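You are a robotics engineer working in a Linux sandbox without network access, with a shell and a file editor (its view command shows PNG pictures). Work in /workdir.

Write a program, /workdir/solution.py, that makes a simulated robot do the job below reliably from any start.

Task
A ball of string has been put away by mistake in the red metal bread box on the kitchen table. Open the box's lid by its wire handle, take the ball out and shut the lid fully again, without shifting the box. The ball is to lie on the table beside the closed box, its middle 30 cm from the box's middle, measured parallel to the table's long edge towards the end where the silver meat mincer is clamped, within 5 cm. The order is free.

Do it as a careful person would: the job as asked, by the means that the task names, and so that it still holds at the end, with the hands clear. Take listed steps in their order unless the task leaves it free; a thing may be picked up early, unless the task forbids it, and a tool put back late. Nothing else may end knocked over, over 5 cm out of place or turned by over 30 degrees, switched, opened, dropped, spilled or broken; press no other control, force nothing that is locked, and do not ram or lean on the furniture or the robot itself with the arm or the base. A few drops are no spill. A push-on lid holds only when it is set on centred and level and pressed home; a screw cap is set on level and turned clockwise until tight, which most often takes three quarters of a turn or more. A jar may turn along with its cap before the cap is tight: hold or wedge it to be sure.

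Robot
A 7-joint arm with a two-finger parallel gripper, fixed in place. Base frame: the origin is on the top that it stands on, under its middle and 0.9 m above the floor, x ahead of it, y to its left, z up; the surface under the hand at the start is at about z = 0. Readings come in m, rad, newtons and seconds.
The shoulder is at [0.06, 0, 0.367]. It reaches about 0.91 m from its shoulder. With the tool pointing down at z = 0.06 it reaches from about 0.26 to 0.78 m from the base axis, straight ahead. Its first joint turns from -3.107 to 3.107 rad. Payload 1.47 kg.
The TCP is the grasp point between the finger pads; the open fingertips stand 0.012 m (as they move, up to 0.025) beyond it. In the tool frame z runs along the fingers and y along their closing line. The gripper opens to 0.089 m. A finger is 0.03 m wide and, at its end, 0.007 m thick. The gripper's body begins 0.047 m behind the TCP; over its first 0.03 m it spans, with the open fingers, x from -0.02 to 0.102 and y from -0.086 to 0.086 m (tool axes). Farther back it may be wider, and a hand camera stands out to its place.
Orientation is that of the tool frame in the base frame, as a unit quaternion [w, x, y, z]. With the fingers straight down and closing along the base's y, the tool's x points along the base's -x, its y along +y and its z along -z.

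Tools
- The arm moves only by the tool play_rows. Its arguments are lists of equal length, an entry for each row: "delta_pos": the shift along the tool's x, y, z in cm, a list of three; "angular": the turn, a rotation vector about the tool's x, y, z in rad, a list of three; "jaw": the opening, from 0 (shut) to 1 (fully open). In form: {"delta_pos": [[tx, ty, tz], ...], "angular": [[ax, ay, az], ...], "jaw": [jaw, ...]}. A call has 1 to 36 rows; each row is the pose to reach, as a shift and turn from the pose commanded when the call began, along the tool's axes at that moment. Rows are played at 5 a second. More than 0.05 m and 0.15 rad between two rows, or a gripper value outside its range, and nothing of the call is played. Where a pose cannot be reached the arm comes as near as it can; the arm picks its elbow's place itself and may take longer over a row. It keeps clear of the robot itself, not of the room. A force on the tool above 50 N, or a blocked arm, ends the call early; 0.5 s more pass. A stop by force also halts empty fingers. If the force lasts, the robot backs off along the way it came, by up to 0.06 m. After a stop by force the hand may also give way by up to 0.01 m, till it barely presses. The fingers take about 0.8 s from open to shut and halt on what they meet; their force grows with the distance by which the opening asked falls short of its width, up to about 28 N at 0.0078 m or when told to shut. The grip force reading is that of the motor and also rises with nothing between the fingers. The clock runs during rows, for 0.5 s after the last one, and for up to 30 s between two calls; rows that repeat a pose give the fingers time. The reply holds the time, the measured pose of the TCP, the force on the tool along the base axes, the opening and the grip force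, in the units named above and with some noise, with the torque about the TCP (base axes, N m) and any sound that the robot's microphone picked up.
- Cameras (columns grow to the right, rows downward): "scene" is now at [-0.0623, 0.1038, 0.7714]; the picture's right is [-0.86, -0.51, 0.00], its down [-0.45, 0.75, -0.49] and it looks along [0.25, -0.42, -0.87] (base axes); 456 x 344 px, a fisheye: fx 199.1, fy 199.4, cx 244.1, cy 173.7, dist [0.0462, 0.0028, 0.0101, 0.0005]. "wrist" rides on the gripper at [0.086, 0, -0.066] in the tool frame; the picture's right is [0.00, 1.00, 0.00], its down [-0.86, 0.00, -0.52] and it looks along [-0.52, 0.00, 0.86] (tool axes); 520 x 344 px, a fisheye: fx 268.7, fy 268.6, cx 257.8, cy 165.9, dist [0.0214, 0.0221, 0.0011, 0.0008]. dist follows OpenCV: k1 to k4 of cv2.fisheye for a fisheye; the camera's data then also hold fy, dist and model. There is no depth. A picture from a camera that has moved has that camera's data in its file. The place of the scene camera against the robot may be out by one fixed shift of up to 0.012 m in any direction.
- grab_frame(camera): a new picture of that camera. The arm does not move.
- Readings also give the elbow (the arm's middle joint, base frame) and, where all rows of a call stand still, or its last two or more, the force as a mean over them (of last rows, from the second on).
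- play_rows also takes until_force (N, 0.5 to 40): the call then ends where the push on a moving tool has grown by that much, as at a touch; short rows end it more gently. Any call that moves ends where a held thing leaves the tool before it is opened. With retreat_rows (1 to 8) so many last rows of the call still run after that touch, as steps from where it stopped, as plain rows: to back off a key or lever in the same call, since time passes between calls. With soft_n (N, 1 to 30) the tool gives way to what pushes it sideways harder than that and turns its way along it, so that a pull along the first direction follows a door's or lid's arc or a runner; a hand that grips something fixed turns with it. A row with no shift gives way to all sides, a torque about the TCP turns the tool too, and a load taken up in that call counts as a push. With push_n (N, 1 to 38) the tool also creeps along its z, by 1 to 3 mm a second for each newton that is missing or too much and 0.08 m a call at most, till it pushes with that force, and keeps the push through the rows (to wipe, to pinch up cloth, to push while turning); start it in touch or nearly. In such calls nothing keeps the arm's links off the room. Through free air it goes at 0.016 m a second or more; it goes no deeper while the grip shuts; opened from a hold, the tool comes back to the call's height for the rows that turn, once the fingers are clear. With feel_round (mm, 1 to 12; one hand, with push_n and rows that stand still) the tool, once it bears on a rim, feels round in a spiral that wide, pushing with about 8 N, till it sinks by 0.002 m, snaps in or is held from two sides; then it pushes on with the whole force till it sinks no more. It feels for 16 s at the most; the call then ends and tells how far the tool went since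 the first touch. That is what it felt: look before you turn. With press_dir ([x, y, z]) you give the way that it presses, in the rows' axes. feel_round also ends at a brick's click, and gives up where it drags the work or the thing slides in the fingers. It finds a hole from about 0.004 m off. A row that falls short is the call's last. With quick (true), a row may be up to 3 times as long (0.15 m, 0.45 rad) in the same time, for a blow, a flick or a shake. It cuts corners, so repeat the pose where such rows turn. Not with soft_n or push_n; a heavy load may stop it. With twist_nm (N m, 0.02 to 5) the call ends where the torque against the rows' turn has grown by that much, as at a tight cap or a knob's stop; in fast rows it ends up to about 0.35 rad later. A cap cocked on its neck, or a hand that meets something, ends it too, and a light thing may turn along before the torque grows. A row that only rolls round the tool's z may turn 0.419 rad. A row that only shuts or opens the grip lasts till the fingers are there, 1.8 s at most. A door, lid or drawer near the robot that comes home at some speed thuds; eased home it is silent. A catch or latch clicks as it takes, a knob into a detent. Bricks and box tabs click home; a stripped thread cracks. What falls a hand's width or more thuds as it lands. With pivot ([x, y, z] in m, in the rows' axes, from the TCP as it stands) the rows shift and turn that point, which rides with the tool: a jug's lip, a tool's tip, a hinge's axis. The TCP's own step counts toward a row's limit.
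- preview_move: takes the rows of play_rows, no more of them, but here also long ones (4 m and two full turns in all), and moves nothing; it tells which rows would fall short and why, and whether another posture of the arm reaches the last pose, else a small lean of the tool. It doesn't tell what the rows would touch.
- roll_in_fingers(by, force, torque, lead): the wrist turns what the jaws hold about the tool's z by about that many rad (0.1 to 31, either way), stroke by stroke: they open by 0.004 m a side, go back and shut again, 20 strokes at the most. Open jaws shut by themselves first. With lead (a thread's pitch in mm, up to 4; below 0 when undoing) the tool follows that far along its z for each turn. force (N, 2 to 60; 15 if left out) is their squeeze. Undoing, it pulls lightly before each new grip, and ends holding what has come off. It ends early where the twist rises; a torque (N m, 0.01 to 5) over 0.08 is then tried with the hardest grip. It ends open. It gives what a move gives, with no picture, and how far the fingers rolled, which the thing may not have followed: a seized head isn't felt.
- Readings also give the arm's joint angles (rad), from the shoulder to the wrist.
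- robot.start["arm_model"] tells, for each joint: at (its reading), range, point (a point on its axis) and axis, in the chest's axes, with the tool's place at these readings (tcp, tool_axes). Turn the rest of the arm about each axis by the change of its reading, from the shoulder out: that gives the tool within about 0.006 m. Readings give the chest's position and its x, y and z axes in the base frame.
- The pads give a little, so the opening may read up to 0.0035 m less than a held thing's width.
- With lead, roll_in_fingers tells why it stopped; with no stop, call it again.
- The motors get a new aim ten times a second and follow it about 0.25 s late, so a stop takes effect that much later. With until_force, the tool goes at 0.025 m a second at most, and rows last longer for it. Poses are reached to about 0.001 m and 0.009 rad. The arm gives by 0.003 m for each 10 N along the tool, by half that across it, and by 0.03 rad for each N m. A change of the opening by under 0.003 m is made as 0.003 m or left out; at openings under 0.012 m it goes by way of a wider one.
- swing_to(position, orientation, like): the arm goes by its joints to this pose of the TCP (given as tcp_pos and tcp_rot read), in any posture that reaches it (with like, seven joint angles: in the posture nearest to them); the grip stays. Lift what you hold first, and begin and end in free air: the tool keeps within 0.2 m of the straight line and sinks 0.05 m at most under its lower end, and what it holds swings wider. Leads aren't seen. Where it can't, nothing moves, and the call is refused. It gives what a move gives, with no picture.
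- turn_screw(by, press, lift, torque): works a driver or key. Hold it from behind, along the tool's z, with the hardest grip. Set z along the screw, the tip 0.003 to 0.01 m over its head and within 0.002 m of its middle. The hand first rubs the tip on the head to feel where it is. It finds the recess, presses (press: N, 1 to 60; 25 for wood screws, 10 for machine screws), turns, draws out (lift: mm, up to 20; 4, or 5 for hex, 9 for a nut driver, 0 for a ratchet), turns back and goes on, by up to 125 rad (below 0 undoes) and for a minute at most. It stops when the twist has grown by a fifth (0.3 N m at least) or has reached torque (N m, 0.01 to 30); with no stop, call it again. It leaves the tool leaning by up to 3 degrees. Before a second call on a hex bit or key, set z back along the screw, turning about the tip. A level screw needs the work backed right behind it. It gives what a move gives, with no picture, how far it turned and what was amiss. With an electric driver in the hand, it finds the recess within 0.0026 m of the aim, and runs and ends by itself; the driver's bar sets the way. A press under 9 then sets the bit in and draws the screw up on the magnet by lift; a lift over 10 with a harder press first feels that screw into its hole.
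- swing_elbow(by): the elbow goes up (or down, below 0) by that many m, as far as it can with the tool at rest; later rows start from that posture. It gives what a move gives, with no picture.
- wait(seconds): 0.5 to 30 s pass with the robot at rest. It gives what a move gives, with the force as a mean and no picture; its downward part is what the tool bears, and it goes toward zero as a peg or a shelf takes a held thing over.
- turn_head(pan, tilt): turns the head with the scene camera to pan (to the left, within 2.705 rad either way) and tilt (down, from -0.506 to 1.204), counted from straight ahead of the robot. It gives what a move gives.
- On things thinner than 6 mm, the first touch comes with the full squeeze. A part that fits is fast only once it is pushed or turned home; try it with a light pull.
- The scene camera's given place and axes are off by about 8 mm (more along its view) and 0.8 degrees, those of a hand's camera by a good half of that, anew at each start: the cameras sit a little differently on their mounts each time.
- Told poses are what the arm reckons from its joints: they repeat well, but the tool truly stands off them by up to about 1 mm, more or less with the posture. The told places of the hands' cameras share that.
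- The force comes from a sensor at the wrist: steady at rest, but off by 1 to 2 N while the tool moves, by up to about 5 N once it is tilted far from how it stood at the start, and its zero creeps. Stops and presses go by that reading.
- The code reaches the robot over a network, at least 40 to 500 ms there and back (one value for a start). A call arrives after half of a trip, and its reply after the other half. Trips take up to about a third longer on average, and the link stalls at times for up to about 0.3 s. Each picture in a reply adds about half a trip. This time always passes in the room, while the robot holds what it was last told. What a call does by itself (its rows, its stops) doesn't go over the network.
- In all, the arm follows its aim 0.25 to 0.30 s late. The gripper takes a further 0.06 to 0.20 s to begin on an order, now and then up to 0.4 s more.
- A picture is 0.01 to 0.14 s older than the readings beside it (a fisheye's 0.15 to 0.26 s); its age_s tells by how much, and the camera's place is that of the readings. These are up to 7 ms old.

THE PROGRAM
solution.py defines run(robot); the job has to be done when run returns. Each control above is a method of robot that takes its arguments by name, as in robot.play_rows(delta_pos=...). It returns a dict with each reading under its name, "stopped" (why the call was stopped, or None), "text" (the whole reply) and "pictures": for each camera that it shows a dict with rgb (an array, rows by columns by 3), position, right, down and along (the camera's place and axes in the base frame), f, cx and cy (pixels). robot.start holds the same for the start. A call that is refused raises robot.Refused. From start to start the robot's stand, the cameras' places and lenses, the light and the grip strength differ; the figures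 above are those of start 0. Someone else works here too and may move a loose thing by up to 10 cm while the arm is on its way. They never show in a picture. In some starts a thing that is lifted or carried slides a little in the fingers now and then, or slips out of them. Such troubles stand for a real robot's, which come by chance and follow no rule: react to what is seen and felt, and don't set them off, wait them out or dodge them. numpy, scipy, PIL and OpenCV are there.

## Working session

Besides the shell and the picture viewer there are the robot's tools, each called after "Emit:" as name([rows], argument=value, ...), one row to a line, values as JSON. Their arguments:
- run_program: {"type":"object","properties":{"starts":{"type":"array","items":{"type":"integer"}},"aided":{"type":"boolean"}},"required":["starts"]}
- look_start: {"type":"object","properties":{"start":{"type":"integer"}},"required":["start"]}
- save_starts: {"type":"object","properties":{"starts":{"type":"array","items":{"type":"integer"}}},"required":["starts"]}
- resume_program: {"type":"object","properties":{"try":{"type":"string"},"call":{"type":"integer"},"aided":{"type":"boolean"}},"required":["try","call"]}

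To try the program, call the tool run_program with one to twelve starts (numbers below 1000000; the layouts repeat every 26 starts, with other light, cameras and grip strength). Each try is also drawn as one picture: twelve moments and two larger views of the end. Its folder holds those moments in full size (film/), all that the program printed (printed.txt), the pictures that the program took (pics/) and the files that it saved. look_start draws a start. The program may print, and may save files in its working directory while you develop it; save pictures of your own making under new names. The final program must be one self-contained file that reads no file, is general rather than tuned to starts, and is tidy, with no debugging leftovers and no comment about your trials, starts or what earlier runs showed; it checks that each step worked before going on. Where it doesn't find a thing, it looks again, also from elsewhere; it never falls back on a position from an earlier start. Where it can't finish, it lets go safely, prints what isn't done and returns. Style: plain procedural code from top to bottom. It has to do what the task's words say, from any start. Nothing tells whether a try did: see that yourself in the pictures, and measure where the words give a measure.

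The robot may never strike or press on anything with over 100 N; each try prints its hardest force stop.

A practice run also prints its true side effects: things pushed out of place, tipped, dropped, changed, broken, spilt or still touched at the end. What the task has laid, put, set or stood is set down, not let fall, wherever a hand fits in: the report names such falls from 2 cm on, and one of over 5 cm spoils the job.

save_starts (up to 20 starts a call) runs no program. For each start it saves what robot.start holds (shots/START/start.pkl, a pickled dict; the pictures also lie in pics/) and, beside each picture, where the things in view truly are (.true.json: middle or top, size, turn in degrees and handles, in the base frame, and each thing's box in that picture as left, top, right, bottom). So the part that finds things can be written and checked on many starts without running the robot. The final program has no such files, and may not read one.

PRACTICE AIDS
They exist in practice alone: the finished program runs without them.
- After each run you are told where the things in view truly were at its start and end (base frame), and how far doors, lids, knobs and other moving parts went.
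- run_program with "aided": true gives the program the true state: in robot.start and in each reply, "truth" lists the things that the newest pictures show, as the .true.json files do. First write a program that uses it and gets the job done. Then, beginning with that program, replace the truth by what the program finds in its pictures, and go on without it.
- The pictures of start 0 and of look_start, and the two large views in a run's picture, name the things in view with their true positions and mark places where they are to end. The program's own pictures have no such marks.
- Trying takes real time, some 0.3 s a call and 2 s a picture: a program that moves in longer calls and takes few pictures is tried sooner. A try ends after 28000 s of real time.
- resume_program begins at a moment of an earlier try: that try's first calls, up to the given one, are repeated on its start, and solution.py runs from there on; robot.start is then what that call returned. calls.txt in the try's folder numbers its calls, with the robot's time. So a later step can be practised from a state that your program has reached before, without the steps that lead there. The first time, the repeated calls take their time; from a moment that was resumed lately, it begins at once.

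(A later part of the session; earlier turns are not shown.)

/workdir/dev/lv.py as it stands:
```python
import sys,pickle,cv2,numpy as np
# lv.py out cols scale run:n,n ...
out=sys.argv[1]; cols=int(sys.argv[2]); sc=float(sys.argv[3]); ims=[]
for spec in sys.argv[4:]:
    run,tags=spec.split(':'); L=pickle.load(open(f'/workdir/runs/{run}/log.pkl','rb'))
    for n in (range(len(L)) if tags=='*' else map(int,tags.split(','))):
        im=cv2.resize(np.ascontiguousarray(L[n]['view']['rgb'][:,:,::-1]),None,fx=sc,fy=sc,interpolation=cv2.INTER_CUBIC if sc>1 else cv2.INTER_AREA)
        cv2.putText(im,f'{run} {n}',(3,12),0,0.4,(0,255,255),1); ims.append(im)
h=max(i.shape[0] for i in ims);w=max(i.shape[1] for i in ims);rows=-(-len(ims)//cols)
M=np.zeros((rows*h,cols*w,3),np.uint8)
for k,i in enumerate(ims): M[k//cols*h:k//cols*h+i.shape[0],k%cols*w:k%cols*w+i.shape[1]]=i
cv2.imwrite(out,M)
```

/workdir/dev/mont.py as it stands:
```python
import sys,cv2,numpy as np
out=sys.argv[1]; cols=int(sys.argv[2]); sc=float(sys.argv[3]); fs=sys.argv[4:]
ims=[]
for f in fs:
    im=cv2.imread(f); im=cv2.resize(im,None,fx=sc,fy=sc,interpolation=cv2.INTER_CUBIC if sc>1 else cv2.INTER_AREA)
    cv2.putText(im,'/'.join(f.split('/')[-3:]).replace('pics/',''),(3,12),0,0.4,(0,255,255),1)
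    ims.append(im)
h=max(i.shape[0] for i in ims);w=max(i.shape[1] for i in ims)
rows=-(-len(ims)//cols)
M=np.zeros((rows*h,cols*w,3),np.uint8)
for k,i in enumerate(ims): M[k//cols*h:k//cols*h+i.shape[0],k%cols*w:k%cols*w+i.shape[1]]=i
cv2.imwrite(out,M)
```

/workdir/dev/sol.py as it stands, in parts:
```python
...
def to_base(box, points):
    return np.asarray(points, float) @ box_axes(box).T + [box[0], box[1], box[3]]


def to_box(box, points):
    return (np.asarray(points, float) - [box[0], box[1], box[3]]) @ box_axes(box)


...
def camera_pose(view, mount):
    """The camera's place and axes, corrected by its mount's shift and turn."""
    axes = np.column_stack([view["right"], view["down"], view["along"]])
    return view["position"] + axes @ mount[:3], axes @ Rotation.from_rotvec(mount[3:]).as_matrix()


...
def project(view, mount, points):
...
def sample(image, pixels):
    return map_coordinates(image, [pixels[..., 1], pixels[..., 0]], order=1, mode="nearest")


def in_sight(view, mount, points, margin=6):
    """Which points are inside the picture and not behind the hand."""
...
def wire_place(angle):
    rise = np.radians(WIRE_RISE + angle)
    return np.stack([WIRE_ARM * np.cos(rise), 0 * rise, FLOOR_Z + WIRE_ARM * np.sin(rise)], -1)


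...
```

Emit:
run_program(starts=[0,21,16], aided=true)

```text
start 0: the program ran to its end; ended at 912 s after 437 calls; force stops 0; side effects: none; picture: runs/010_start0/film.png
truly, at the start (base frame, m): bread bin lid middle [0.215, -0.569, 0.116], turned to -0.0 degrees (shut 0.0, open 78.0); kitchen table middle [-0.174, -0.205, -0.45], turned -135.0 degrees
truly, at the end (base frame, m): bread bin lid middle [0.292, -0.645, 0.163], turned to 45.2 degrees (shut 0.0, open 78.0); string ball middle [0.049, -0.398, 0.026], turned -132.0 degrees; kitchen table middle [-0.174, -0.205, -0.45], turned -135.0 degrees; samovar tap middle [-0.119, -0.46, 0.178], turned to 0.0 degrees (shut 0.0, open 90.0); coffee bean glass middle [-0.17, -0.198, 0.053], turned -135.0 degrees; bread bin middle [0.262, -0.616, 0.093], turned -135.0 degrees; samovar lid middle [-0.202, -0.567, 0.319], turned 142.0 degrees; coffee mill crank middle [-0.29, -0.276, 0.181], turned to -0.0 degrees (shut 0.0, open 360.0)
truly, parts that move: bread bin lid turns from 0 (shut) to 78 (open) degrees: -0 at the start, -0 to 77.2 on the way, 45.2 at the end; samovar tap turns from 0 (shut) to 90 (open) degrees: 0 at the start, 0 to 0 on the way, 0 at the end; samovar switch turns from -12 (shut) to 12 (open) degrees: -12 at the start, -12 to -12 on the way, -12 at the end; coffee mill drawer slides from 0 (shut) to 82 (open) mm: -0 at the start, -0 to -0 on the way, -0 at the end; coffee mill crank turns from 0 (shut) to 360 (open) degrees: -0 at the start, -0 to -0 on the way, -0 at the end; lighter trigger slides from 0 (shut) to 7 (open) mm: -0 at the start, -0 to -0 on the way, -0 at the end; clock pendulum turns from -20 (shut) to 20 (open) degrees: 0 at the start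, 0 to 0 on the way, 0 at the end
spot 0.05 0.1 grasp (52, -30)
put ball [0.057 0.096 0.036] lid 77.2 t 87.0
laid True ball [ 0.349 -0.002  0.026] lid 77.2 t 128.5
left at 45 ball [ 0.349 -0.002  0.026] lid 45.2 t 155.8
shut False ball [ 0.349 -0.002  0.026] lid 45.2 t 306.5
stale open False ball [ 0.352 -0.003  0.026] lid 45.2 t 437.6
left at 22 ball [ 0.352 -0.003  0.026] lid 45.2 t 484.6
shut False ball [ 0.352 -0.003  0.026] lid 45.2 t 635.2
stale open False ball [ 0.352 -0.003  0.026] lid 45.2 t 776.6
shut False
end ball [0.305 0.134 0.026] lid 45.2 t 911.5
Done: the ball lies at its place and the lid is shut.

start 21: the program ran to its end; ended at 818 s after 429 calls; force stops 0; side effects: none; picture: runs/010_start21/film.png
truly, at the start (base frame, m): bread bin lid middle [0.286, -0.569, 0.116], turned to -0.0 degrees (shut 0.0, open 78.0); kitchen table middle [-0.104, -0.205, -0.45], turned -135.0 degrees; samovar lid middle [-0.12, -0.573, 0.319], turned 135.0 degrees; samovar tap middle [-0.027, -0.479, 0.178], turned to 0.0 degrees (shut 0.0, open 90.0); piezo gas lighter middle [-0.308, -0.411, 0.38], turned 135.0 degrees; electric samovar middle [-0.095, -0.547, 0.15], turned 135.0 degrees; coffee mill crank middle [-0.219, -0.276, 0.181], turned to -0.0 degrees (shut 0.0, open 360.0); coffee mill middle [-0.184, -0.311, 0.075], turned 135.0 degrees; electric samovar plug middle [-0.097, -0.818, 0.12], turned 135.0 degrees; coffee bean glass middle [-0.099, -0.198, 0.053], turned -135.0 degrees; yellow wrapped sweet middle [-0.314, -0.45, 0.011], turned -137.0 degrees; nutcracker lever middle [-0.287, -0.174, 0.163], turned to 0.2 degrees (shut 0.0, open 66.0); flour canister middle [-0.307, -0.481, 0.735], turned 140.0 degrees
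truly, at the end (base frame, m): bread bin lid middle [0.391, -0.673, 0.158], turned to 60.3 degrees (shut 0.0, open 78.0); string ball middle [0.122, -0.403, 0.026], turned -135.0 degrees; kitchen table middle [-0.104, -0.205, -0.45], turned -135.0 degrees; samovar tap middle [-0.049, -0.459, 0.178], turned to 0.0 degrees (shut 0.0, open 90.0); coffee bean glass middle [-0.099, -0.198, 0.053], turned -135.0 degrees; samovar lid middle [-0.132, -0.566, 0.319], turned 142.0 degrees; coffee mill crank middle [-0.219, -0.276, 0.181], turned to -0.0 degrees (shut 0.0, open 360.0); coffee mill middle [-0.184, -0.311, 0.075], turned 135.0 degrees; coffee mill drawer middle [-0.178, -0.306, 0.026], slid to -0.0 (shut 0.0, open 0.082); electric samovar middle [-0.108, -0.535, 0.15], turned 142.0 degrees; samovar switch middle [-0.058, -0.619, 0.042], turned to -12.0 degrees (shut -12.0, open 12.0); nutcracker lever middle [-0.287, -0.174, 0.163], turned to 0.2 degrees (shut 0.0, open 66.0)
truly, parts that move: bread bin lid turns from 0 (shut) to 78 (open) degrees: -0 at the start, -0 to 77.2 on the way, 60.3 at the end; samovar tap turns from 0 (shut) to 90 (open) degrees: 0 at the start, 0 to 0 on the way, 0 at the end; coffee mill crank turns from 0 (shut) to 360 (open) degrees: -0 at the start, -0 to -0 on the way, -0 at the end; nutcracker lever turns from 0 (shut) to 66 (open) degrees: 0.2 at the start, 0.2 to 0.2 on the way, 0.2 at the end; samovar switch turns from -12 (shut) to 12 (open) degrees: -12 at the start, -12 to -12 on the way, -12 at the end; coffee mill drawer slides from 0 (shut) to 82 (open) mm: -0 at the start, -0 to -0 on the way, -0 at the end; clock pendulum turns from -20 (shut) to 20 (open) degrees: 0 at the start, 0 to 0 on the way, 0 at the end
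spot 0.3 0.07 grasp (58, -30)
put ball [0.305 0.067 0.026] lid 77.0 t 83.1
laid True ball [ 0.344 -0.001  0.026] lid 77.0 t 119.0
left at 4 ball [ 0.344 -0.001  0.026] lid -0.0 t 151.2
shut False ball [ 0.343 -0.003  0.026] lid -0.0 t 371.4
stale open True ball [ 0.344 -0.001  0.026] lid 77.1 t 430.7
left at 60 ball [ 0.344 -0.001  0.026] lid 60.3 t 451.2
shut False ball [ 0.344 -0.001  0.026] lid 60.3 t 564.6
stale open False ball [ 0.347 -0.009  0.027] lid 60.3 t 693.2
shut False
end ball [0.255 0.029 0.027] lid 60.3 t 817.0
Done: the ball lies at its place and the lid is shut.

start 16: the program ran to its end; ended at 320 s after 142 calls; force stops 0; side effects: none; picture: runs/010_start16/film.png
truly, at the start (base frame, m): bread bin lid middle [0.322, -0.604, 0.116], turned to -0.0 degrees (shut 0.0, open 78.0); kitchen table middle [-0.068, -0.241, -0.45], turned -135.0 degrees; samovar lid middle [-0.085, -0.608, 0.319], turned 135.0 degrees; samovar tap middle [0.009, -0.515, 0.178], turned to 0.0 degrees (shut 0.0, open 90.0); piezo gas lighter middle [-0.273, -0.446, 0.38], turned 135.0 degrees; lighter trigger middle [-0.239, -0.453, 0.38], slid to -0.0 (shut 0.0, open 0.007); electric samovar middle [-0.059, -0.583, 0.15], turned 135.0 degrees; coffee mill crank middle [-0.184, -0.311, 0.181], turned to -0.0 degrees (shut 0.0, open 360.0); coffee mill middle [-0.148, -0.347, 0.075], turned 135.0 degrees
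truly, at the end (base frame, m): bread bin lid middle [0.322, -0.604, 0.116], turned to -0.0 degrees (shut 0.0, open 78.0); string ball middle [0.159, -0.44, 0.026], turned -134.0 degrees; kitchen table middle [-0.068, -0.241, -0.45], turned -135.0 degrees; samovar tap middle [0.009, -0.515, 0.178], turned to 0.0 degrees (shut 0.0, open 90.0); samovar lid middle [-0.085, -0.608, 0.319], turned 135.0 degrees; electric samovar middle [-0.059, -0.583, 0.15], turned 135.0 degrees; samovar switch middle [-0.02, -0.672, 0.042], turned to -12.0 degrees (shut -12.0, open 12.0); bread bin middle [0.369, -0.651, 0.093], turned -135.0 degrees; coffee mill crank middle [-0.184, -0.311, 0.181], turned to -0.0 degrees (shut 0.0, open 360.0); coffee bean glass middle [-0.064, -0.233, 0.053], turned -135.0 degrees; coffee mill middle [-0.148, -0.347, 0.075], turned 135.0 degrees; coffee mill drawer middle [-0.143, -0.341, 0.026], slid to -0.0 (shut 0.0, open 0.082); lighter trigger middle [-0.239, -0.453, 0.38], slid to -0.0 (shut 0.0, open 0.007); piezo gas lighter middle [-0.273, -0.446, 0.38], turned 135.0 degrees
truly, parts that move: bread bin lid turns from 0 (shut) to 78 (open) degrees: -0 at the start, -0 to 77.2 on the way, -0 at the end; samovar tap turns from 0 (shut) to 90 (open) degrees: 0 at the start, 0 to 0 on the way, 0 at the end; lighter trigger slides from 0 (shut) to 7 (open) mm: -0 at the start, -0 to -0 on the way, -0 at the end; coffee mill crank turns from 0 (shut) to 360 (open) degrees: -0 at the start, -0 to -0 on the way, -0 at the end; samovar switch turns from -12 (shut) to 12 (open) degrees: -12 at the start, -12 to -12 on the way, -12 at the end; coffee mill drawer slides from 0 (shut) to 82 (open) mm: -0 at the start, -0 to -0 on the way, -0 at the end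; nutcracker lever turns from 0 (shut) to 66 (open) degrees: 0.2 at the start, 0.2 to 0.2 on the way, 0.2 at the end
spot 0.09 0.11 grasp (58, -45)
put ball [0.094 0.106 0.036] lid 77.1 t 83.9
laid True ball [ 0.346 -0.001  0.026] lid 77.1 t 120.9
spot 0.19 -0.03 grasp (58, 15)
put ball [ 0.193 -0.031  0.026] lid 77.2 t 157.9
laid True ball [ 0.34  -0.001  0.026] lid 77.2 t 194.3
spot 0.4 0.05 grasp (58, -15)
put ball [0.395 0.05  0.026] lid 77.2 t 234.2
laid True ball [ 0.342 -0.001  0.026] lid 77.2 t 273.4
shut True
end ball [ 0.342 -0.001  0.026] lid -0.0 t 319.2
Done: the ball lies at its place and the lid is shut.
```

```bash
cd /workdir; f() { grep -v "find_goal\|look \[" | sed -E 's/ +/ /g; s/ lid [0-9.-]+ cpu.*//; s/\{.*\}//; s/the force on the tool changed.*/TOUCH/; s/(fit_box).*,([0-9.]+)\]$/\1 \2/' | cut -c1-170; }; echo == 0; awk '/##### left at 45/{n++} n==1' runs/010_start0/trace.txt | f | head -45; echo == 21; awk '/##### laid/{n++} n==1' runs/010_start21/trace.txt | f | head -60
```

```text
== 0
##### left at 45
shut_lid []
 look_inside []
 move True t 160.9 uvz [ 0.18 -0. 0.26] F [-0.2, -0.2, 0.4] w 0.0888 q [-0.37 0.32 -1.11 2.1 0.64 0.78 2.07] 
 fit_box 1.000
 fit_box 1.000
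 look_inside -> view15
 aim_at_wire []
 move True t 166.2 uvz [0.2 0.06 0.33] F [-0.1, 0.1, 0.4] w 0.0888 q [-0.66 0.16 -0.94 1.99 0.51 0.86 0.49] 
 lean_elbow None t 167.4 uvz [0.2 0.06 0.33] F [0.0, 0.1, 0.2] w 0.0888 q [-0.66 0.16 -0.94 1.99 0.51 0.86 0.49] 
 move True t 170.5 uvz [ 0.027 -0. 0.281] F [-0.1, 0.4, 0.3] w 0.0264 q [-0.7 0.62 -0.76 1.57 0.76 0.9 0.64] 
 lid_angle [view16,77] -> None
 move True t 174.2 uvz [0.2 0.06 0.33] F [-0.1, 0.1, 0.2] w 0.0888 q [-0.64 0.17 -0.97 1.99 0.51 0.87 0.48] 
 lean_elbow None t 175.4 uvz [0.2 0.06 0.33] F [-0.1, 0.1, 0.3] w 0.0888 q [-0.64 0.17 -0.97 1.99 0.51 0.87 0.48] 
 move True t 178.2 uvz [0.074 0. 0.274] F [-0.3, 0.1, 0.7] w 0.0264 q [-0.65 0.46 -0.76 1.84 0.79 0.74 0.51] 
 lid_angle [view17,65] -> None
 move True t 181.8 uvz [0.2 0.06 0.33] F [0.2, 0.2, 0.5] w 0.0888 q [-0.65 0.16 -0.96 1.99 0.5 0.86 0.49] 
 lean_elbow None t 183.1 uvz [0.2 0.06 0.33] F [0.1, 0.1, 0.5] w 0.0888 q [-0.65 0.16 -0.96 1.99 0.5 0.86 0.49] 
 move True t 185.7 uvz [ 0.163 -0. 0.232] F [0.0, 0.3, 0.7] w 0.0267 q [-0.7 0.25 -0.72 2.23 1.13 0.5 0.04] 
 lid_angle [view18,40] -> None
 move True t 189.0 uvz [0.2 0.06 0.33] F [0.0, 0.1, 0.8] w 0.0888 q [-0.66 0.16 -0.94 2. 0.51 0.86 0.49] 
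 lean_elbow None t 190.3 uvz [0.2 0.06 0.33] F [-0.1, 0.1, 0.8] w 0.0888 q [-0.66 0.16 -0.94 2. 0.51 0.86 0.49] 
 move True t 193.3 uvz [0.228 0.001 0.157] F [0.0, -0.2, 0.9] w 0.0264 q [-0.85 0.31 -0.67 2.38 1.75 0.6 -0.66] 
 lid_angle [view19,15] -> None
 aim_at_wire -> False
 look_inside []
 move True t 198.5 uvz [0.18 0. 0.26] F [0.0, -0.2, 0.3] w 0.0888 q [-0.37 0.32 -1.11 2.1 0.65 0.78 2.06] 
 fit_box 1.000
 fit_box 1.000
 look_inside -> view20
 aim_at_wire []
 move True t 203.7 uvz [0.2 0.06 0.33] F [0.0, -0.1, 0.2] w 0.0888 q [-0.66 0.16 -0.95 1.99 0.51 0.86 0.49] 
 lean_elbow None t 204.9 uvz [0.2 0.06 0.33] F [0.0, -0.1, 0.3] w 0.0888 q [-0.66 0.16 -0.95 1.99 0.51 0.86 0.49] 
 move True t 207.9 uvz [ 0.026 -0. 0.281] F [0.1, 0.0, 0.4] w 0.0264 q [-0.7 0.63 -0.76 1.57 0.76 0.9 0.64] 
 lid_angle [view21,77] -> None
 move True t 211.7 uvz [0.2 0.06 0.33] F [0.0, 0.2, 0.4] w 0.0888 q [-0.63 0.17 -0.97 1.99 0.51 0.87 0.49] 
 lean_elbow None t 212.9 uvz [0.2 0.06 0.33] F [0.0, 0.1, 0.4] w 0.0888 q [-0.63 0.17 -0.97 1.99 0.51 0.87 0.49] 
 move True t 215.8 uvz [ 0.074 -0.001 0.274] F [0.1, -0.1, 0.2] w 0.0264 q [-0.65 0.46 -0.76 1.84 0.8 0.74 0.51] 
 lid_angle [view22,65] -> None
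 move True t 219.4 uvz [0.2 0.06 0.33] F [-0.2, 0.1, 0.6] w 0.0888 q [-0.65 0.16 -0.96 2. 0.51 0.86 0.48] 
 lean_elbow None t 220.6 uvz [0.2 0.06 0.33] F [-0.2, 0.0, 0.9] w 0.0888 q [-0.59 0.18 -1.02 2. 0.53 0.87 0.47] 
 move True t 223.3 uvz [ 0.163 -0. 0.232] F [-0.3, 0.2, 0.3] w 0.0264 q [-0.65 0.26 -0.77 2.22 1.14 0.52 0.04] 
 lid_angle [view23,40] -> None
 move True t 226.6 uvz [0.2 0.06 0.329] F [-0.2, 0.1, 0.1] w 0.0888 q [-0.61 0.18 -1. 2. 0.53 0.86 0.47] 
 lean_elbow None t 227.9 uvz [0.2 0.06 0.329] F [-0.1, 0.0, 0.4] w 0.0888 q [-0.61 0.18 -1. 1.99 0.53 0.87 0.48] 
== 21
##### laid True
aim_at_wire []
 move True t 124.5 uvz [0.199 0.059 0.329] F [0.5, -0.2, 0.1] w 0.0883 q [-0.43 0.24 -1.05 1.97 0.57 0.85 0.58] 
 lean_elbow None t 125.7 uvz [0.199 0.06 0.33 ] F [0.6, -0.2, -0.1] w 0.0883 q [-0.48 0.22 -1. 1.97 0.54 0.84 0.6 ] 
 move True t 128.6 uvz [0.026 0. 0.281] F [0.4, 0.2, 0.1] w 0.0273 q [-0.64 0.72 -0.75 1.44 0.77 0.93 0.76] 
 lid_angle [view13,77.000] -> 77.000
 move True t 130.3 uvz [ 0.02 -0. 0.262] F [0.3, -0.5, 0.1] w 0.0273 q [-0.65 0.75 -0.73 1.43 0.79 0.91 0.76] 
aim_at_wire -> True
take_wire []
 move True t 132.8 uvz [0.007 0. 0.227] F [0.5, 0.2, 0.3] w 0.0273 q [-0.69 0.83 -0.69 1.39 0.83 0.87 0.74] 
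 move True t 134.5 uvz [ 0.007 -0. 0.226] F [1.0, -0.3, 0.6] w 0.0081 q [-0.69 0.83 -0.69 1.39 0.83 0.86 0.74] 
take_wire -> True
turn_lid [4]
 move True t 137.8 uvz [ 0.074 -0. 0.214] F [2.2, -2.8, 0.0] w 0.0081 q [-0.61 0.61 -0.67 1.81 1. 0.6 0.46] 
 move True t 141.1 uvz [ 0.136 -0. 0.18 ] F [0.9, -0.2, 0.8] w 0.0081 q [-0.7 0.48 -0.54 2.06 1.36 0.42 0.02] 
 move True t 144.4 uvz [ 0.181 -0. 0.129] F [1.0, 1.0, -0.1] w 0.0081 q [-0.79 0.5 -0.48 2.17 1.89 0.46 -0.56] 
 move True t 147.6 uvz [ 0.206 -0. 0.076] F [1.3, 0.5, 0.2] w 0.0077 q [-0.84 0.62 -0.49 2.23 2.22 0.67 -0.9 ] 
turn_lid -> True
move True t 149.1 uvz [0.206 0. 0.076] F [0.0, 0.2, -0.5] w 0.0264 q [-0.84 0.62 -0.49 2.23 2.22 0.67 -0.9 ] 
move True t 151.2 uvz [0.248 0. 0.119] F [0.7, -0.1, 0.3] w 0.0264 q [-0.83 0.41 -0.55 2.39 2.1 0.63 -0.9 ] 
##### left at 4
shut_lid []
 look_inside []
 move True t 156.0 uvz [ 0.18 -0.001 0.26 ] F [0.4, 0.2, 0.0] w 0.0883 q [-0.4 0.31 -0.92 2.06 0.57 0.73 2.26] 
 fit_box 0.082
 fit_box 0.466
 fit_box 0.274
 fit_box 0.090
 fit_box 0.110
 fit_box 0.561
 fit_box 0.123
 fit_box 0.137
 fit_box 0.397
 fit_box 0.466
 move True t 159.5 uvz [ 0.25 -0. 0.42] F [0.4, -0.1, -0.1] w 0.0883 q [-0.23 0.05 -1.1 1.75 0.04 1.37 2.59] 
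 find_box [[view15],True]
 move True t 162.2 uvz [0.198 0.062 0.43 ] F [0.2, 0.1, 0.1] w 0.0883 q [-0.64 0.47 -1. 1.33 0.39 1.54 2.14] 
 fit_box 0.507
 fit_box 0.507
 fit_box 0.507
 fit_box 0.507
 fit_box 0.507
 fit_box 0.359
 fit_box 0.448
 fit_box 0.493
 fit_box 0.478
 move True t 165.2 uvz [0.221 0.103 0.43 ] F [0.6, 0.0, -0.1] w 0.0883 q [-0.76 0.48 -0.95 1.3 0.38 1.55 1.78] 
 fit_box 0.644
 fit_box 0.644
 fit_box 0.644
 fit_box 0.644
 fit_box 0.644
 fit_box 0.348
 fit_box 0.397
 fit_box 0.379
 fit_box 0.409
 move True t 168.5 uvz [0.186 0.037 0.431] F [0.6, -0.2, -0.3] w 0.0883 q [-0.56 0.47 -1.03 1.35 0.4 1.54 2.4 ] 
 fit_box 0.507
 fit_box 0.493
 fit_box 0.507
```

```bash
cd /workdir && f() { grep -v "find_goal\|look \[\|fit_box" | sed -E 's/ +/ /g; s/ lid [0-9.-]+ cpu.*//; s/\{.*\}//; s/the force on the tool changed.*/TOUCH/' | cut -c1-170; }; echo == 21; awk '/##### left at 4$/{n++} n==1' runs/010_start21/trace.txt | f | sed -n '8,26p'; for s in 0 21; do echo "== $s big forces / stops"; grep -n -E "#####|move False|F \[[^]]*([4-9]\.|[0-9][0-9]\.)" runs/010_start$s/trace.txt | f | tail -22; done; cd dev; python lv.py /tmp/m1.png 3 1 010_start0:15,16,17,18,19 010_start21:14,15,18,19
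```

```text
== 21
 move True t 165.2 uvz [0.221 0.103 0.43 ] F [0.6, 0.0, -0.1] w 0.0883 q [-0.76 0.48 -0.95 1.3 0.38 1.55 1.78] 
 move True t 168.5 uvz [0.186 0.037 0.431] F [0.6, -0.2, -0.3] w 0.0883 q [-0.56 0.47 -1.03 1.35 0.4 1.54 2.4 ] 
 move True t 172.3 uvz [0.231 0.119 0.43 ] F [0.1, 0.2, 0.5] w 0.0883 q [-0.84 0.47 -0.89 1.29 0.36 1.54 1.47] 
 find_box -> True
 move True t 175.9 uvz [0.181 0. 0.26 ] F [0.4, -0.2, -0.1] w 0.0883 q [-0.4 0.32 -0.93 2.05 0.58 0.74 2.24] 
 look_inside -> view20
 aim_at_wire []
 move True t 180.8 uvz [0.2 0.06 0.33] F [0.7, 0.3, -0.2] w 0.0883 q [-0.67 0.16 -0.79 1.98 0.46 0.81 0.64] 
 lean_elbow None t 182.1 uvz [0.2 0.059 0.33 ] F [0.2, 0.4, 0.4] w 0.0883 q [-0.5 0.2 -0.98 1.97 0.53 0.83 0.6 ] 
 move True t 184.9 uvz [ 0.027 -0. 0.282] F [0.7, 0.2, -0.2] w 0.0264 q [-0.65 0.7 -0.74 1.45 0.75 0.92 0.77] 
 lid_angle [view21,77] -> None
 move True t 188.5 uvz [0.2 0.06 0.33] F [0.7, 0.1, 0.2] w 0.0883 q [-0.52 0.2 -0.95 1.97 0.51 0.83 0.61] 
 lean_elbow None t 189.7 uvz [0.2 0.06 0.33] F [0.7, 0.0, 0.2] w 0.0883 q [-0.52 0.2 -0.95 1.97 0.51 0.83 0.61] 
 move True t 192.4 uvz [0.074 0. 0.274] F [0.4, 0.2, 0.1] w 0.026 q [-0.58 0.53 -0.74 1.75 0.79 0.74 0.63] 
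 lid_angle [view22,65] -> None
 move True t 195.7 uvz [0.2 0.06 0.33] F [0.5, -0.1, 0.1] w 0.0887 q [-0.5 0.21 -0.97 1.97 0.52 0.84 0.6 ] 
 lean_elbow None t 196.9 uvz [0.2 0.06 0.33] F [0.4, -0.3, 0.2] w 0.0887 q [-0.5 0.21 -0.97 1.97 0.52 0.84 0.6 ] 
 move True t 199.3 uvz [ 0.163 -0. 0.231] F [0.4, 0.0, 0.4] w 0.0273 q [-0.58 0.3 -0.69 2.17 1.14 0.45 0.16] 
 lid_angle [view23,40] -> None
== 0 big forces / stops
32: move True t 33.8 uvz [ 0.184 -0. 0.125] F [-1.3, 4.0, -1.5] w 0.0079 q [-0.88 0.49 -0.57 2.24 1.82 0.6 -0.63] 
70:move False t 82.3 uvz [0.055 0.097 0.044] F [-0.1, 0.6, 1.3] w 0.0554 q [-0.96 1.08 -0.44 1.52 1.94 0.23 1.54] stopped in row 8: TOUCH
73:##### put
107: move False t 121.9 uvz [ 0.349 -0.002 0.033] F [-0.3, 0.1, 1.0] w 0.0554 q [-0.96 0.66 -0.74 2.49 2. 0.89 0.51] stopped in row 6: TOUCH
119:##### laid True
138:##### left at 45
253:##### shut False
361:##### stale open False
393:##### left at 22
508:##### shut False
622:##### stale open False
714:##### end
== 21 big forces / stops
65:move False t 78.5 uvz [0.304 0.067 0.034] F [0.2, 0.1, 0.2] w 0.0561 q [-0.68 0.79 -0.7 2.26 2.35 0.51 1.06] stopped in row 13: TOUCH
68:##### put
100: move False t 112.9 uvz [ 0.349 -0.001 0.033] F [0.6, 0.1, 0.5] w 0.0561 q [ 0.73 -0.82 -2.47 2.67 -0.09 -0.46 2.04] stopped in row 6: TOUCH
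112:##### laid True
133:##### left at 4
448:##### shut False
493:##### stale open True
511:##### left at 60
602:##### shut False
720:##### stale open False
812:##### end
```

View /tmp/m1.png

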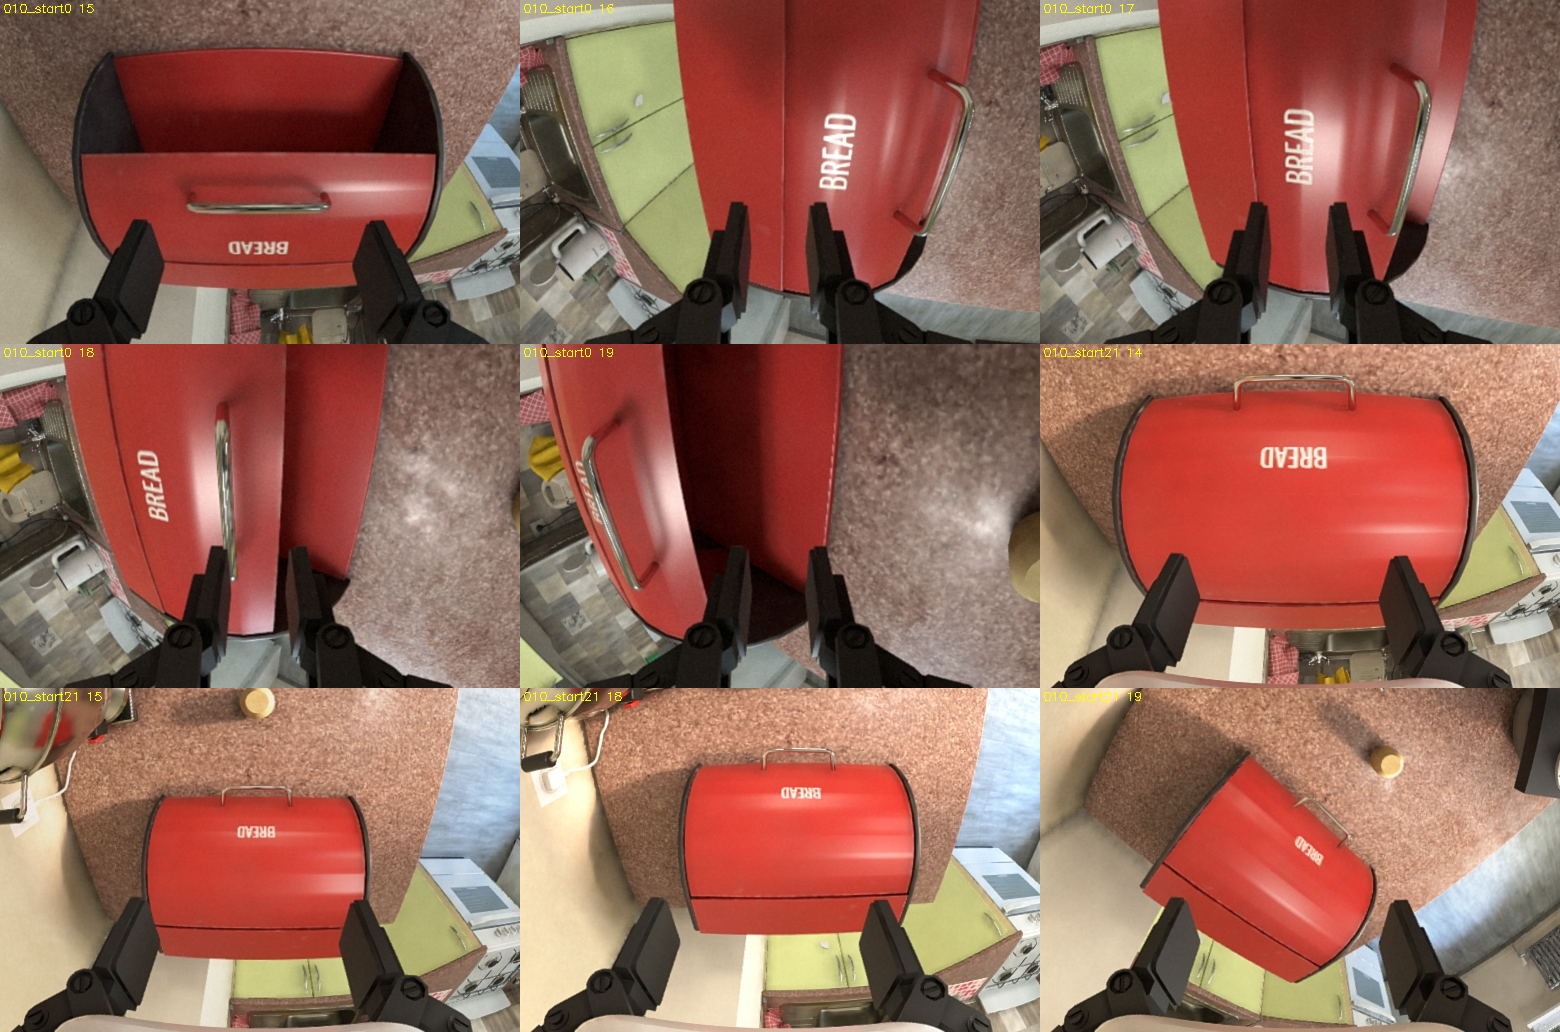

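```bash
cd /workdir && python - <<'E'
import pickle,numpy as np
for s in (0,21):
    L=pickle.load(open(f'runs/010_start{s}/log.pkl','rb'));last=None
    for n,e in enumerate(L):
        t=[x for x in (e['truth'] or []) if x['name'] in('samovar tap',)]
        if t:
            c=np.round(t[0]['centre'],3).tolist()
            if c!=last: print(s,n,c,'last seen unchanged at',ln if last else None,e['stack'],np.round(e['job']['box'],3) if e['job']['box'] is not None else None)
            last=c;ln=n
    print(len(L))
E
cd dev; python mont.py /tmp/m1.png 4 0.8 ../runs/010_start0/film/*.png 2>&1 | tail -1; ls ../runs/010_start0/film
```

```text
0 0 [-0.097, -0.479, 0.178] last seen unchanged at None ['do_job', 'survey', 'find_box', 'look_down_on'] None
0 35 [-0.099, -0.479, 0.178] last seen unchanged at 34 ['run', 'do_job', 'open_lid', 'face_wire'] [ 0.215 -0.683  2.451  0.   ]
0 36 [-0.119, -0.46, 0.178] last seen unchanged at 35 ['run', 'run', 'do_job', 'open_lid'] [ 0.215 -0.683  2.451  0.   ]
123
21 0 [-0.027, -0.479, 0.178] last seen unchanged at None ['do_job', 'survey', 'find_box', 'look_down_on'] None
21 84 [-0.049, -0.459, 0.178] last seen unchanged at 64 ['open_lid', 'survey', 'find_box', 'look_down_on'] [ 0.287 -0.682  2.458 -0.   ]
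122
00_0s.png
01_37s.png
02_75s.png
03_112s.png
04_161s.png
05_228s.png
06_288s.png
07_409s.png
08_565s.png
09_702s.png
10_822s.png
11_912s.png
```

```bash
cd /workdir && f() { grep -v "find_goal\|fit_box" | sed -E 's/ +/ /g; s/ lid [0-9.-]+ cpu.*//; s/\{.*\}//' | cut -c1-150; }; sed -n '253,275p' runs/010_start0/trace.txt | f; cd dev; python lv.py /tmp/m1.png 3 0.8 010_start0:34,35,36
```

```text
##### shut False
open_lid []
 move True t 311.1 uvz [0.2 0.06 0.33] F [-0.2, -0.1, 0.6] w 0.0888 q [-0.98 0.48 -0.93 1.66 0.77 1.15 0.12] 
 lean_elbow None t 312.4 uvz [0.2 0.06 0.33] F [-0.1, -0.1, 0.6] w 0.0888 q [-0.98 0.48 -0.93 1.66 0.77 1.15 0.12] 
 move True t 315.8 uvz [ 0.25 -0.001 0.102] F [3.0, 0.3, 1.9] w 0.0264 q [-1.27 0.64 -0.62 2.15 1.69 1. -0.9 ] 
 look [] -> view35
 move True t 321.3 uvz [0.25 0. 0.4 ] F [0.2, -0.3, 0.6] w 0.0888 q [-0.63 0.35 -1.21 1.63 0.33 1.39 1.95] 
 look [] -> view36
 survey [[view36]]
 find_box [[view36]]
 move True t 324.5 uvz [ 0.143 -0.033 0.429] F [0.0, 0.0, 0.4] w 0.0888 q [-0.73 0.54 -1.07 1.29 0.46 1.57 2.12] 
 look [] -> view37
 find_box -> True
 move True t 328.1 uvz [0.17 0. 0.28] F [-0.1, -0.6, 0.5] w 0.0888 q [-0.39 0.47 -1.13 1.89 0.55 1.04 2.19] 
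 look [] -> view38
 move True t 332.0 uvz [0.22 0. 0.38] F [0.1, -0.3, 0.5] w 0.0888 q [-0.18 -0.11 -1.22 1.97 -0. 1.06 1.74] 
 look [] -> view39
 move True t 335.9 uvz [0.2 0.06 0.33] F [0.1, -0.2, 0.6] w 0.0888 q [-0.49 0.23 -1.13 1.98 0.6 0.9 0.43] 
```

View /tmp/m1.png

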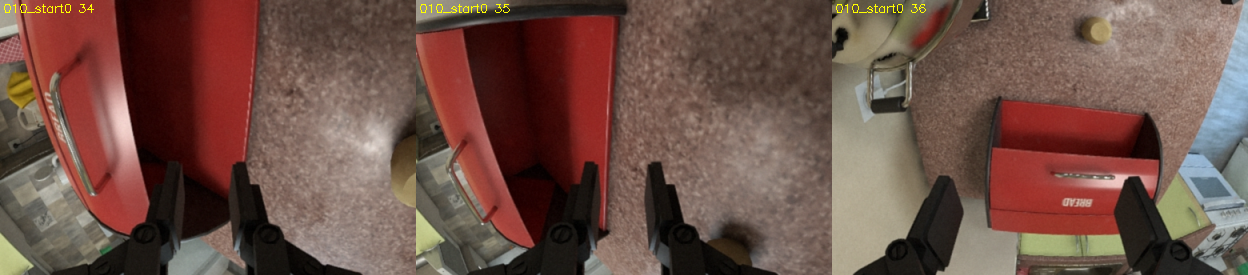

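```bash
cd /workdir/dev && cat > t6.py <<'E'
import pickle,glob,sys,numpy as np,cv2,sol
from sol import *
np.set_printoptions(precision=2,suppress=True,linewidth=200)
def scores(job,view):
    angles = np.arange(-3,81,0.2)
    bar = wire_place(angles)[:, None] + np.linspace(-0.04, 0.04, 17)[:, None] * [0, 1, 0]
    eye = to_box(job["box"], camera_pose(view, job["mount"])[0])
    across = np.cross(bar - eye, [0, 1, 0]); across /= np.linalg.norm(across, axis=-1, keepdims=True)
    r, g, _ = cv2.split(view["rgb"])
    redness = (r - g) / (r + g + 20)
    seen = in_sight(view, job["mount"], to_base(job["box"], bar))
    def band(*offsets):
        points = to_base(job["box"], [bar + offset * across for offset in offsets])
        return (sample(redness, project(view, job["mount"], points)).mean(0)*seen).sum(1)/np.maximum(seen.sum(1),1)
    a,b,c=band(-0.0065, -0.005),band(0.005, 0.0065),band(-0.003, -0.0015, 0, 0.0015, 0.003)
    ok=seen.mean(1)>.4
    return angles,{'diff':((a+b)/2-c)*ok,'rel':((a+b)/2-c)/(np.abs(a+b)/2+.15)*ok,'min':(np.minimum(a,b)-c)*ok,'mix':(.75*np.minimum(a,b)+.25*np.maximum(a,b)-c)/(np.abs(c)+.15)*ok},seen.mean(1)
rows=[]
for rn in sorted(glob.glob('/workdir/runs/00[789]_*')+glob.glob('/workdir/runs/010_*')):
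    L=pickle.load(open(rn+'/log.pkl','rb'));job=L[5]['job'];n0=0
    for n,e in enumerate(L):
        if not(e['stack'][-1] in('face_wire','shut_lid')) or n<4: continue
        if '010' in rn and n>34: break
        if '009' in rn and n>4: break
        if '010' in rn:
            t=[x for x in (L[min(n+1,len(L)-1)]['truth'] or []) if x['name']=='bread bin lid']
            if not t: continue
            true=t[0]['now']
        else: true=76 if e['job']['lid']>50 else 0
        v=dict(e['view'],rgb=e['view']['rgb'].astype(np.float32));A,S,seen=scores(job,v)
        p,r=v['tool'];u,_,z=to_box(job['box'],p+.07*r[:,2]);at=np.degrees(np.arctan2(z-.01,u))-12.1
        near=np.abs(A-true)<2.6;far=(np.abs(A-true)>5)&(np.abs(A-at)<16)
        rows.append([int(rn.split('/')[-1][:3]),int(rn.split('start')[1]),n,true,at,seen[near].mean()]+sum([[s[near].max(),s[far].max()] for s in S.values()],[]))
R=np.array(rows);print('run start n true at seen | diff rel min mix (true, false)')
m=(R[:,0]==10);u=np.unique(np.round(R[m][:,[1,3,4]]),axis=0,return_index=True)[1];print(R[m][np.sort(u)])
for t in(0,76):
    x=R[~m&(R[:,3]==t)];print(t,len(x),'true min',x[:,6::2].min(0),'false max',x[:,7::2].max(0))
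E
python t6.py
```

```text
run start n true at seen | diff rel min mix (true, false)
[[10.    0.    4.   77.1   0.    0.    0.    0.32  0.    0.58  0.    0.29  0.    1.3 ]
 [10.    0.   14.   45.2  77.08  0.59  0.05  0.4   0.2   0.67  0.01  0.4   0.14  2.06]
 [10.    0.   17.   45.2  64.94  0.62  0.2   0.09  0.5   0.19  0.08  0.08  0.71  0.2 ]
 [10.    0.   18.   45.2  39.99  0.74  0.14  0.14  0.42  0.23  0.07  0.03  0.55  0.18]
 [10.    0.   19.   45.2  14.98  0.48  0.25  0.25  0.54  0.52  0.22  0.02  1.03  0.56]
 [10.   16.    4.   77.1   0.26  0.    0.    0.33  0.    0.65  0.    0.3   0.    1.76]
 [10.   16.   31.   -0.   77.03  1.    0.    0.41  0.    0.75 -0.    0.41 -0.    2.56]
 [10.   16.   32.   -0.    0.26  1.    0.3   0.02  0.64  0.05  0.29  0.    1.76  0.01]
 [10.   21.    4.   77.    0.05  0.01 -0.    0.34 -0.    0.56 -0.    0.31 -0.    1.21]
 [10.   21.   13.   -0.   77.07  1.   -0.    0.37 -0.    0.63 -0.    0.36 -0.01  1.71]
 [10.   21.   22.   -0.   64.61  1.    0.03  0.11  0.1   0.16 -0.    0.03  0.05  0.11]
 [10.   21.   23.   -0.   39.78  1.    0.12  0.14  0.34  0.27  0.05  0.06  0.35  0.2 ]
 [10.   21.   24.   -0.   14.97  0.85  0.14  0.16  0.36  0.34  0.08  0.03  0.44  0.27]]
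0 33 true min [0.23 0.5  0.13 0.8 ] false max [0.04 0.09 0.02 0.03]
76 16 true min [0.35 0.63 0.34 1.67] false max [0.15 0.38 0.06 0.39]
```

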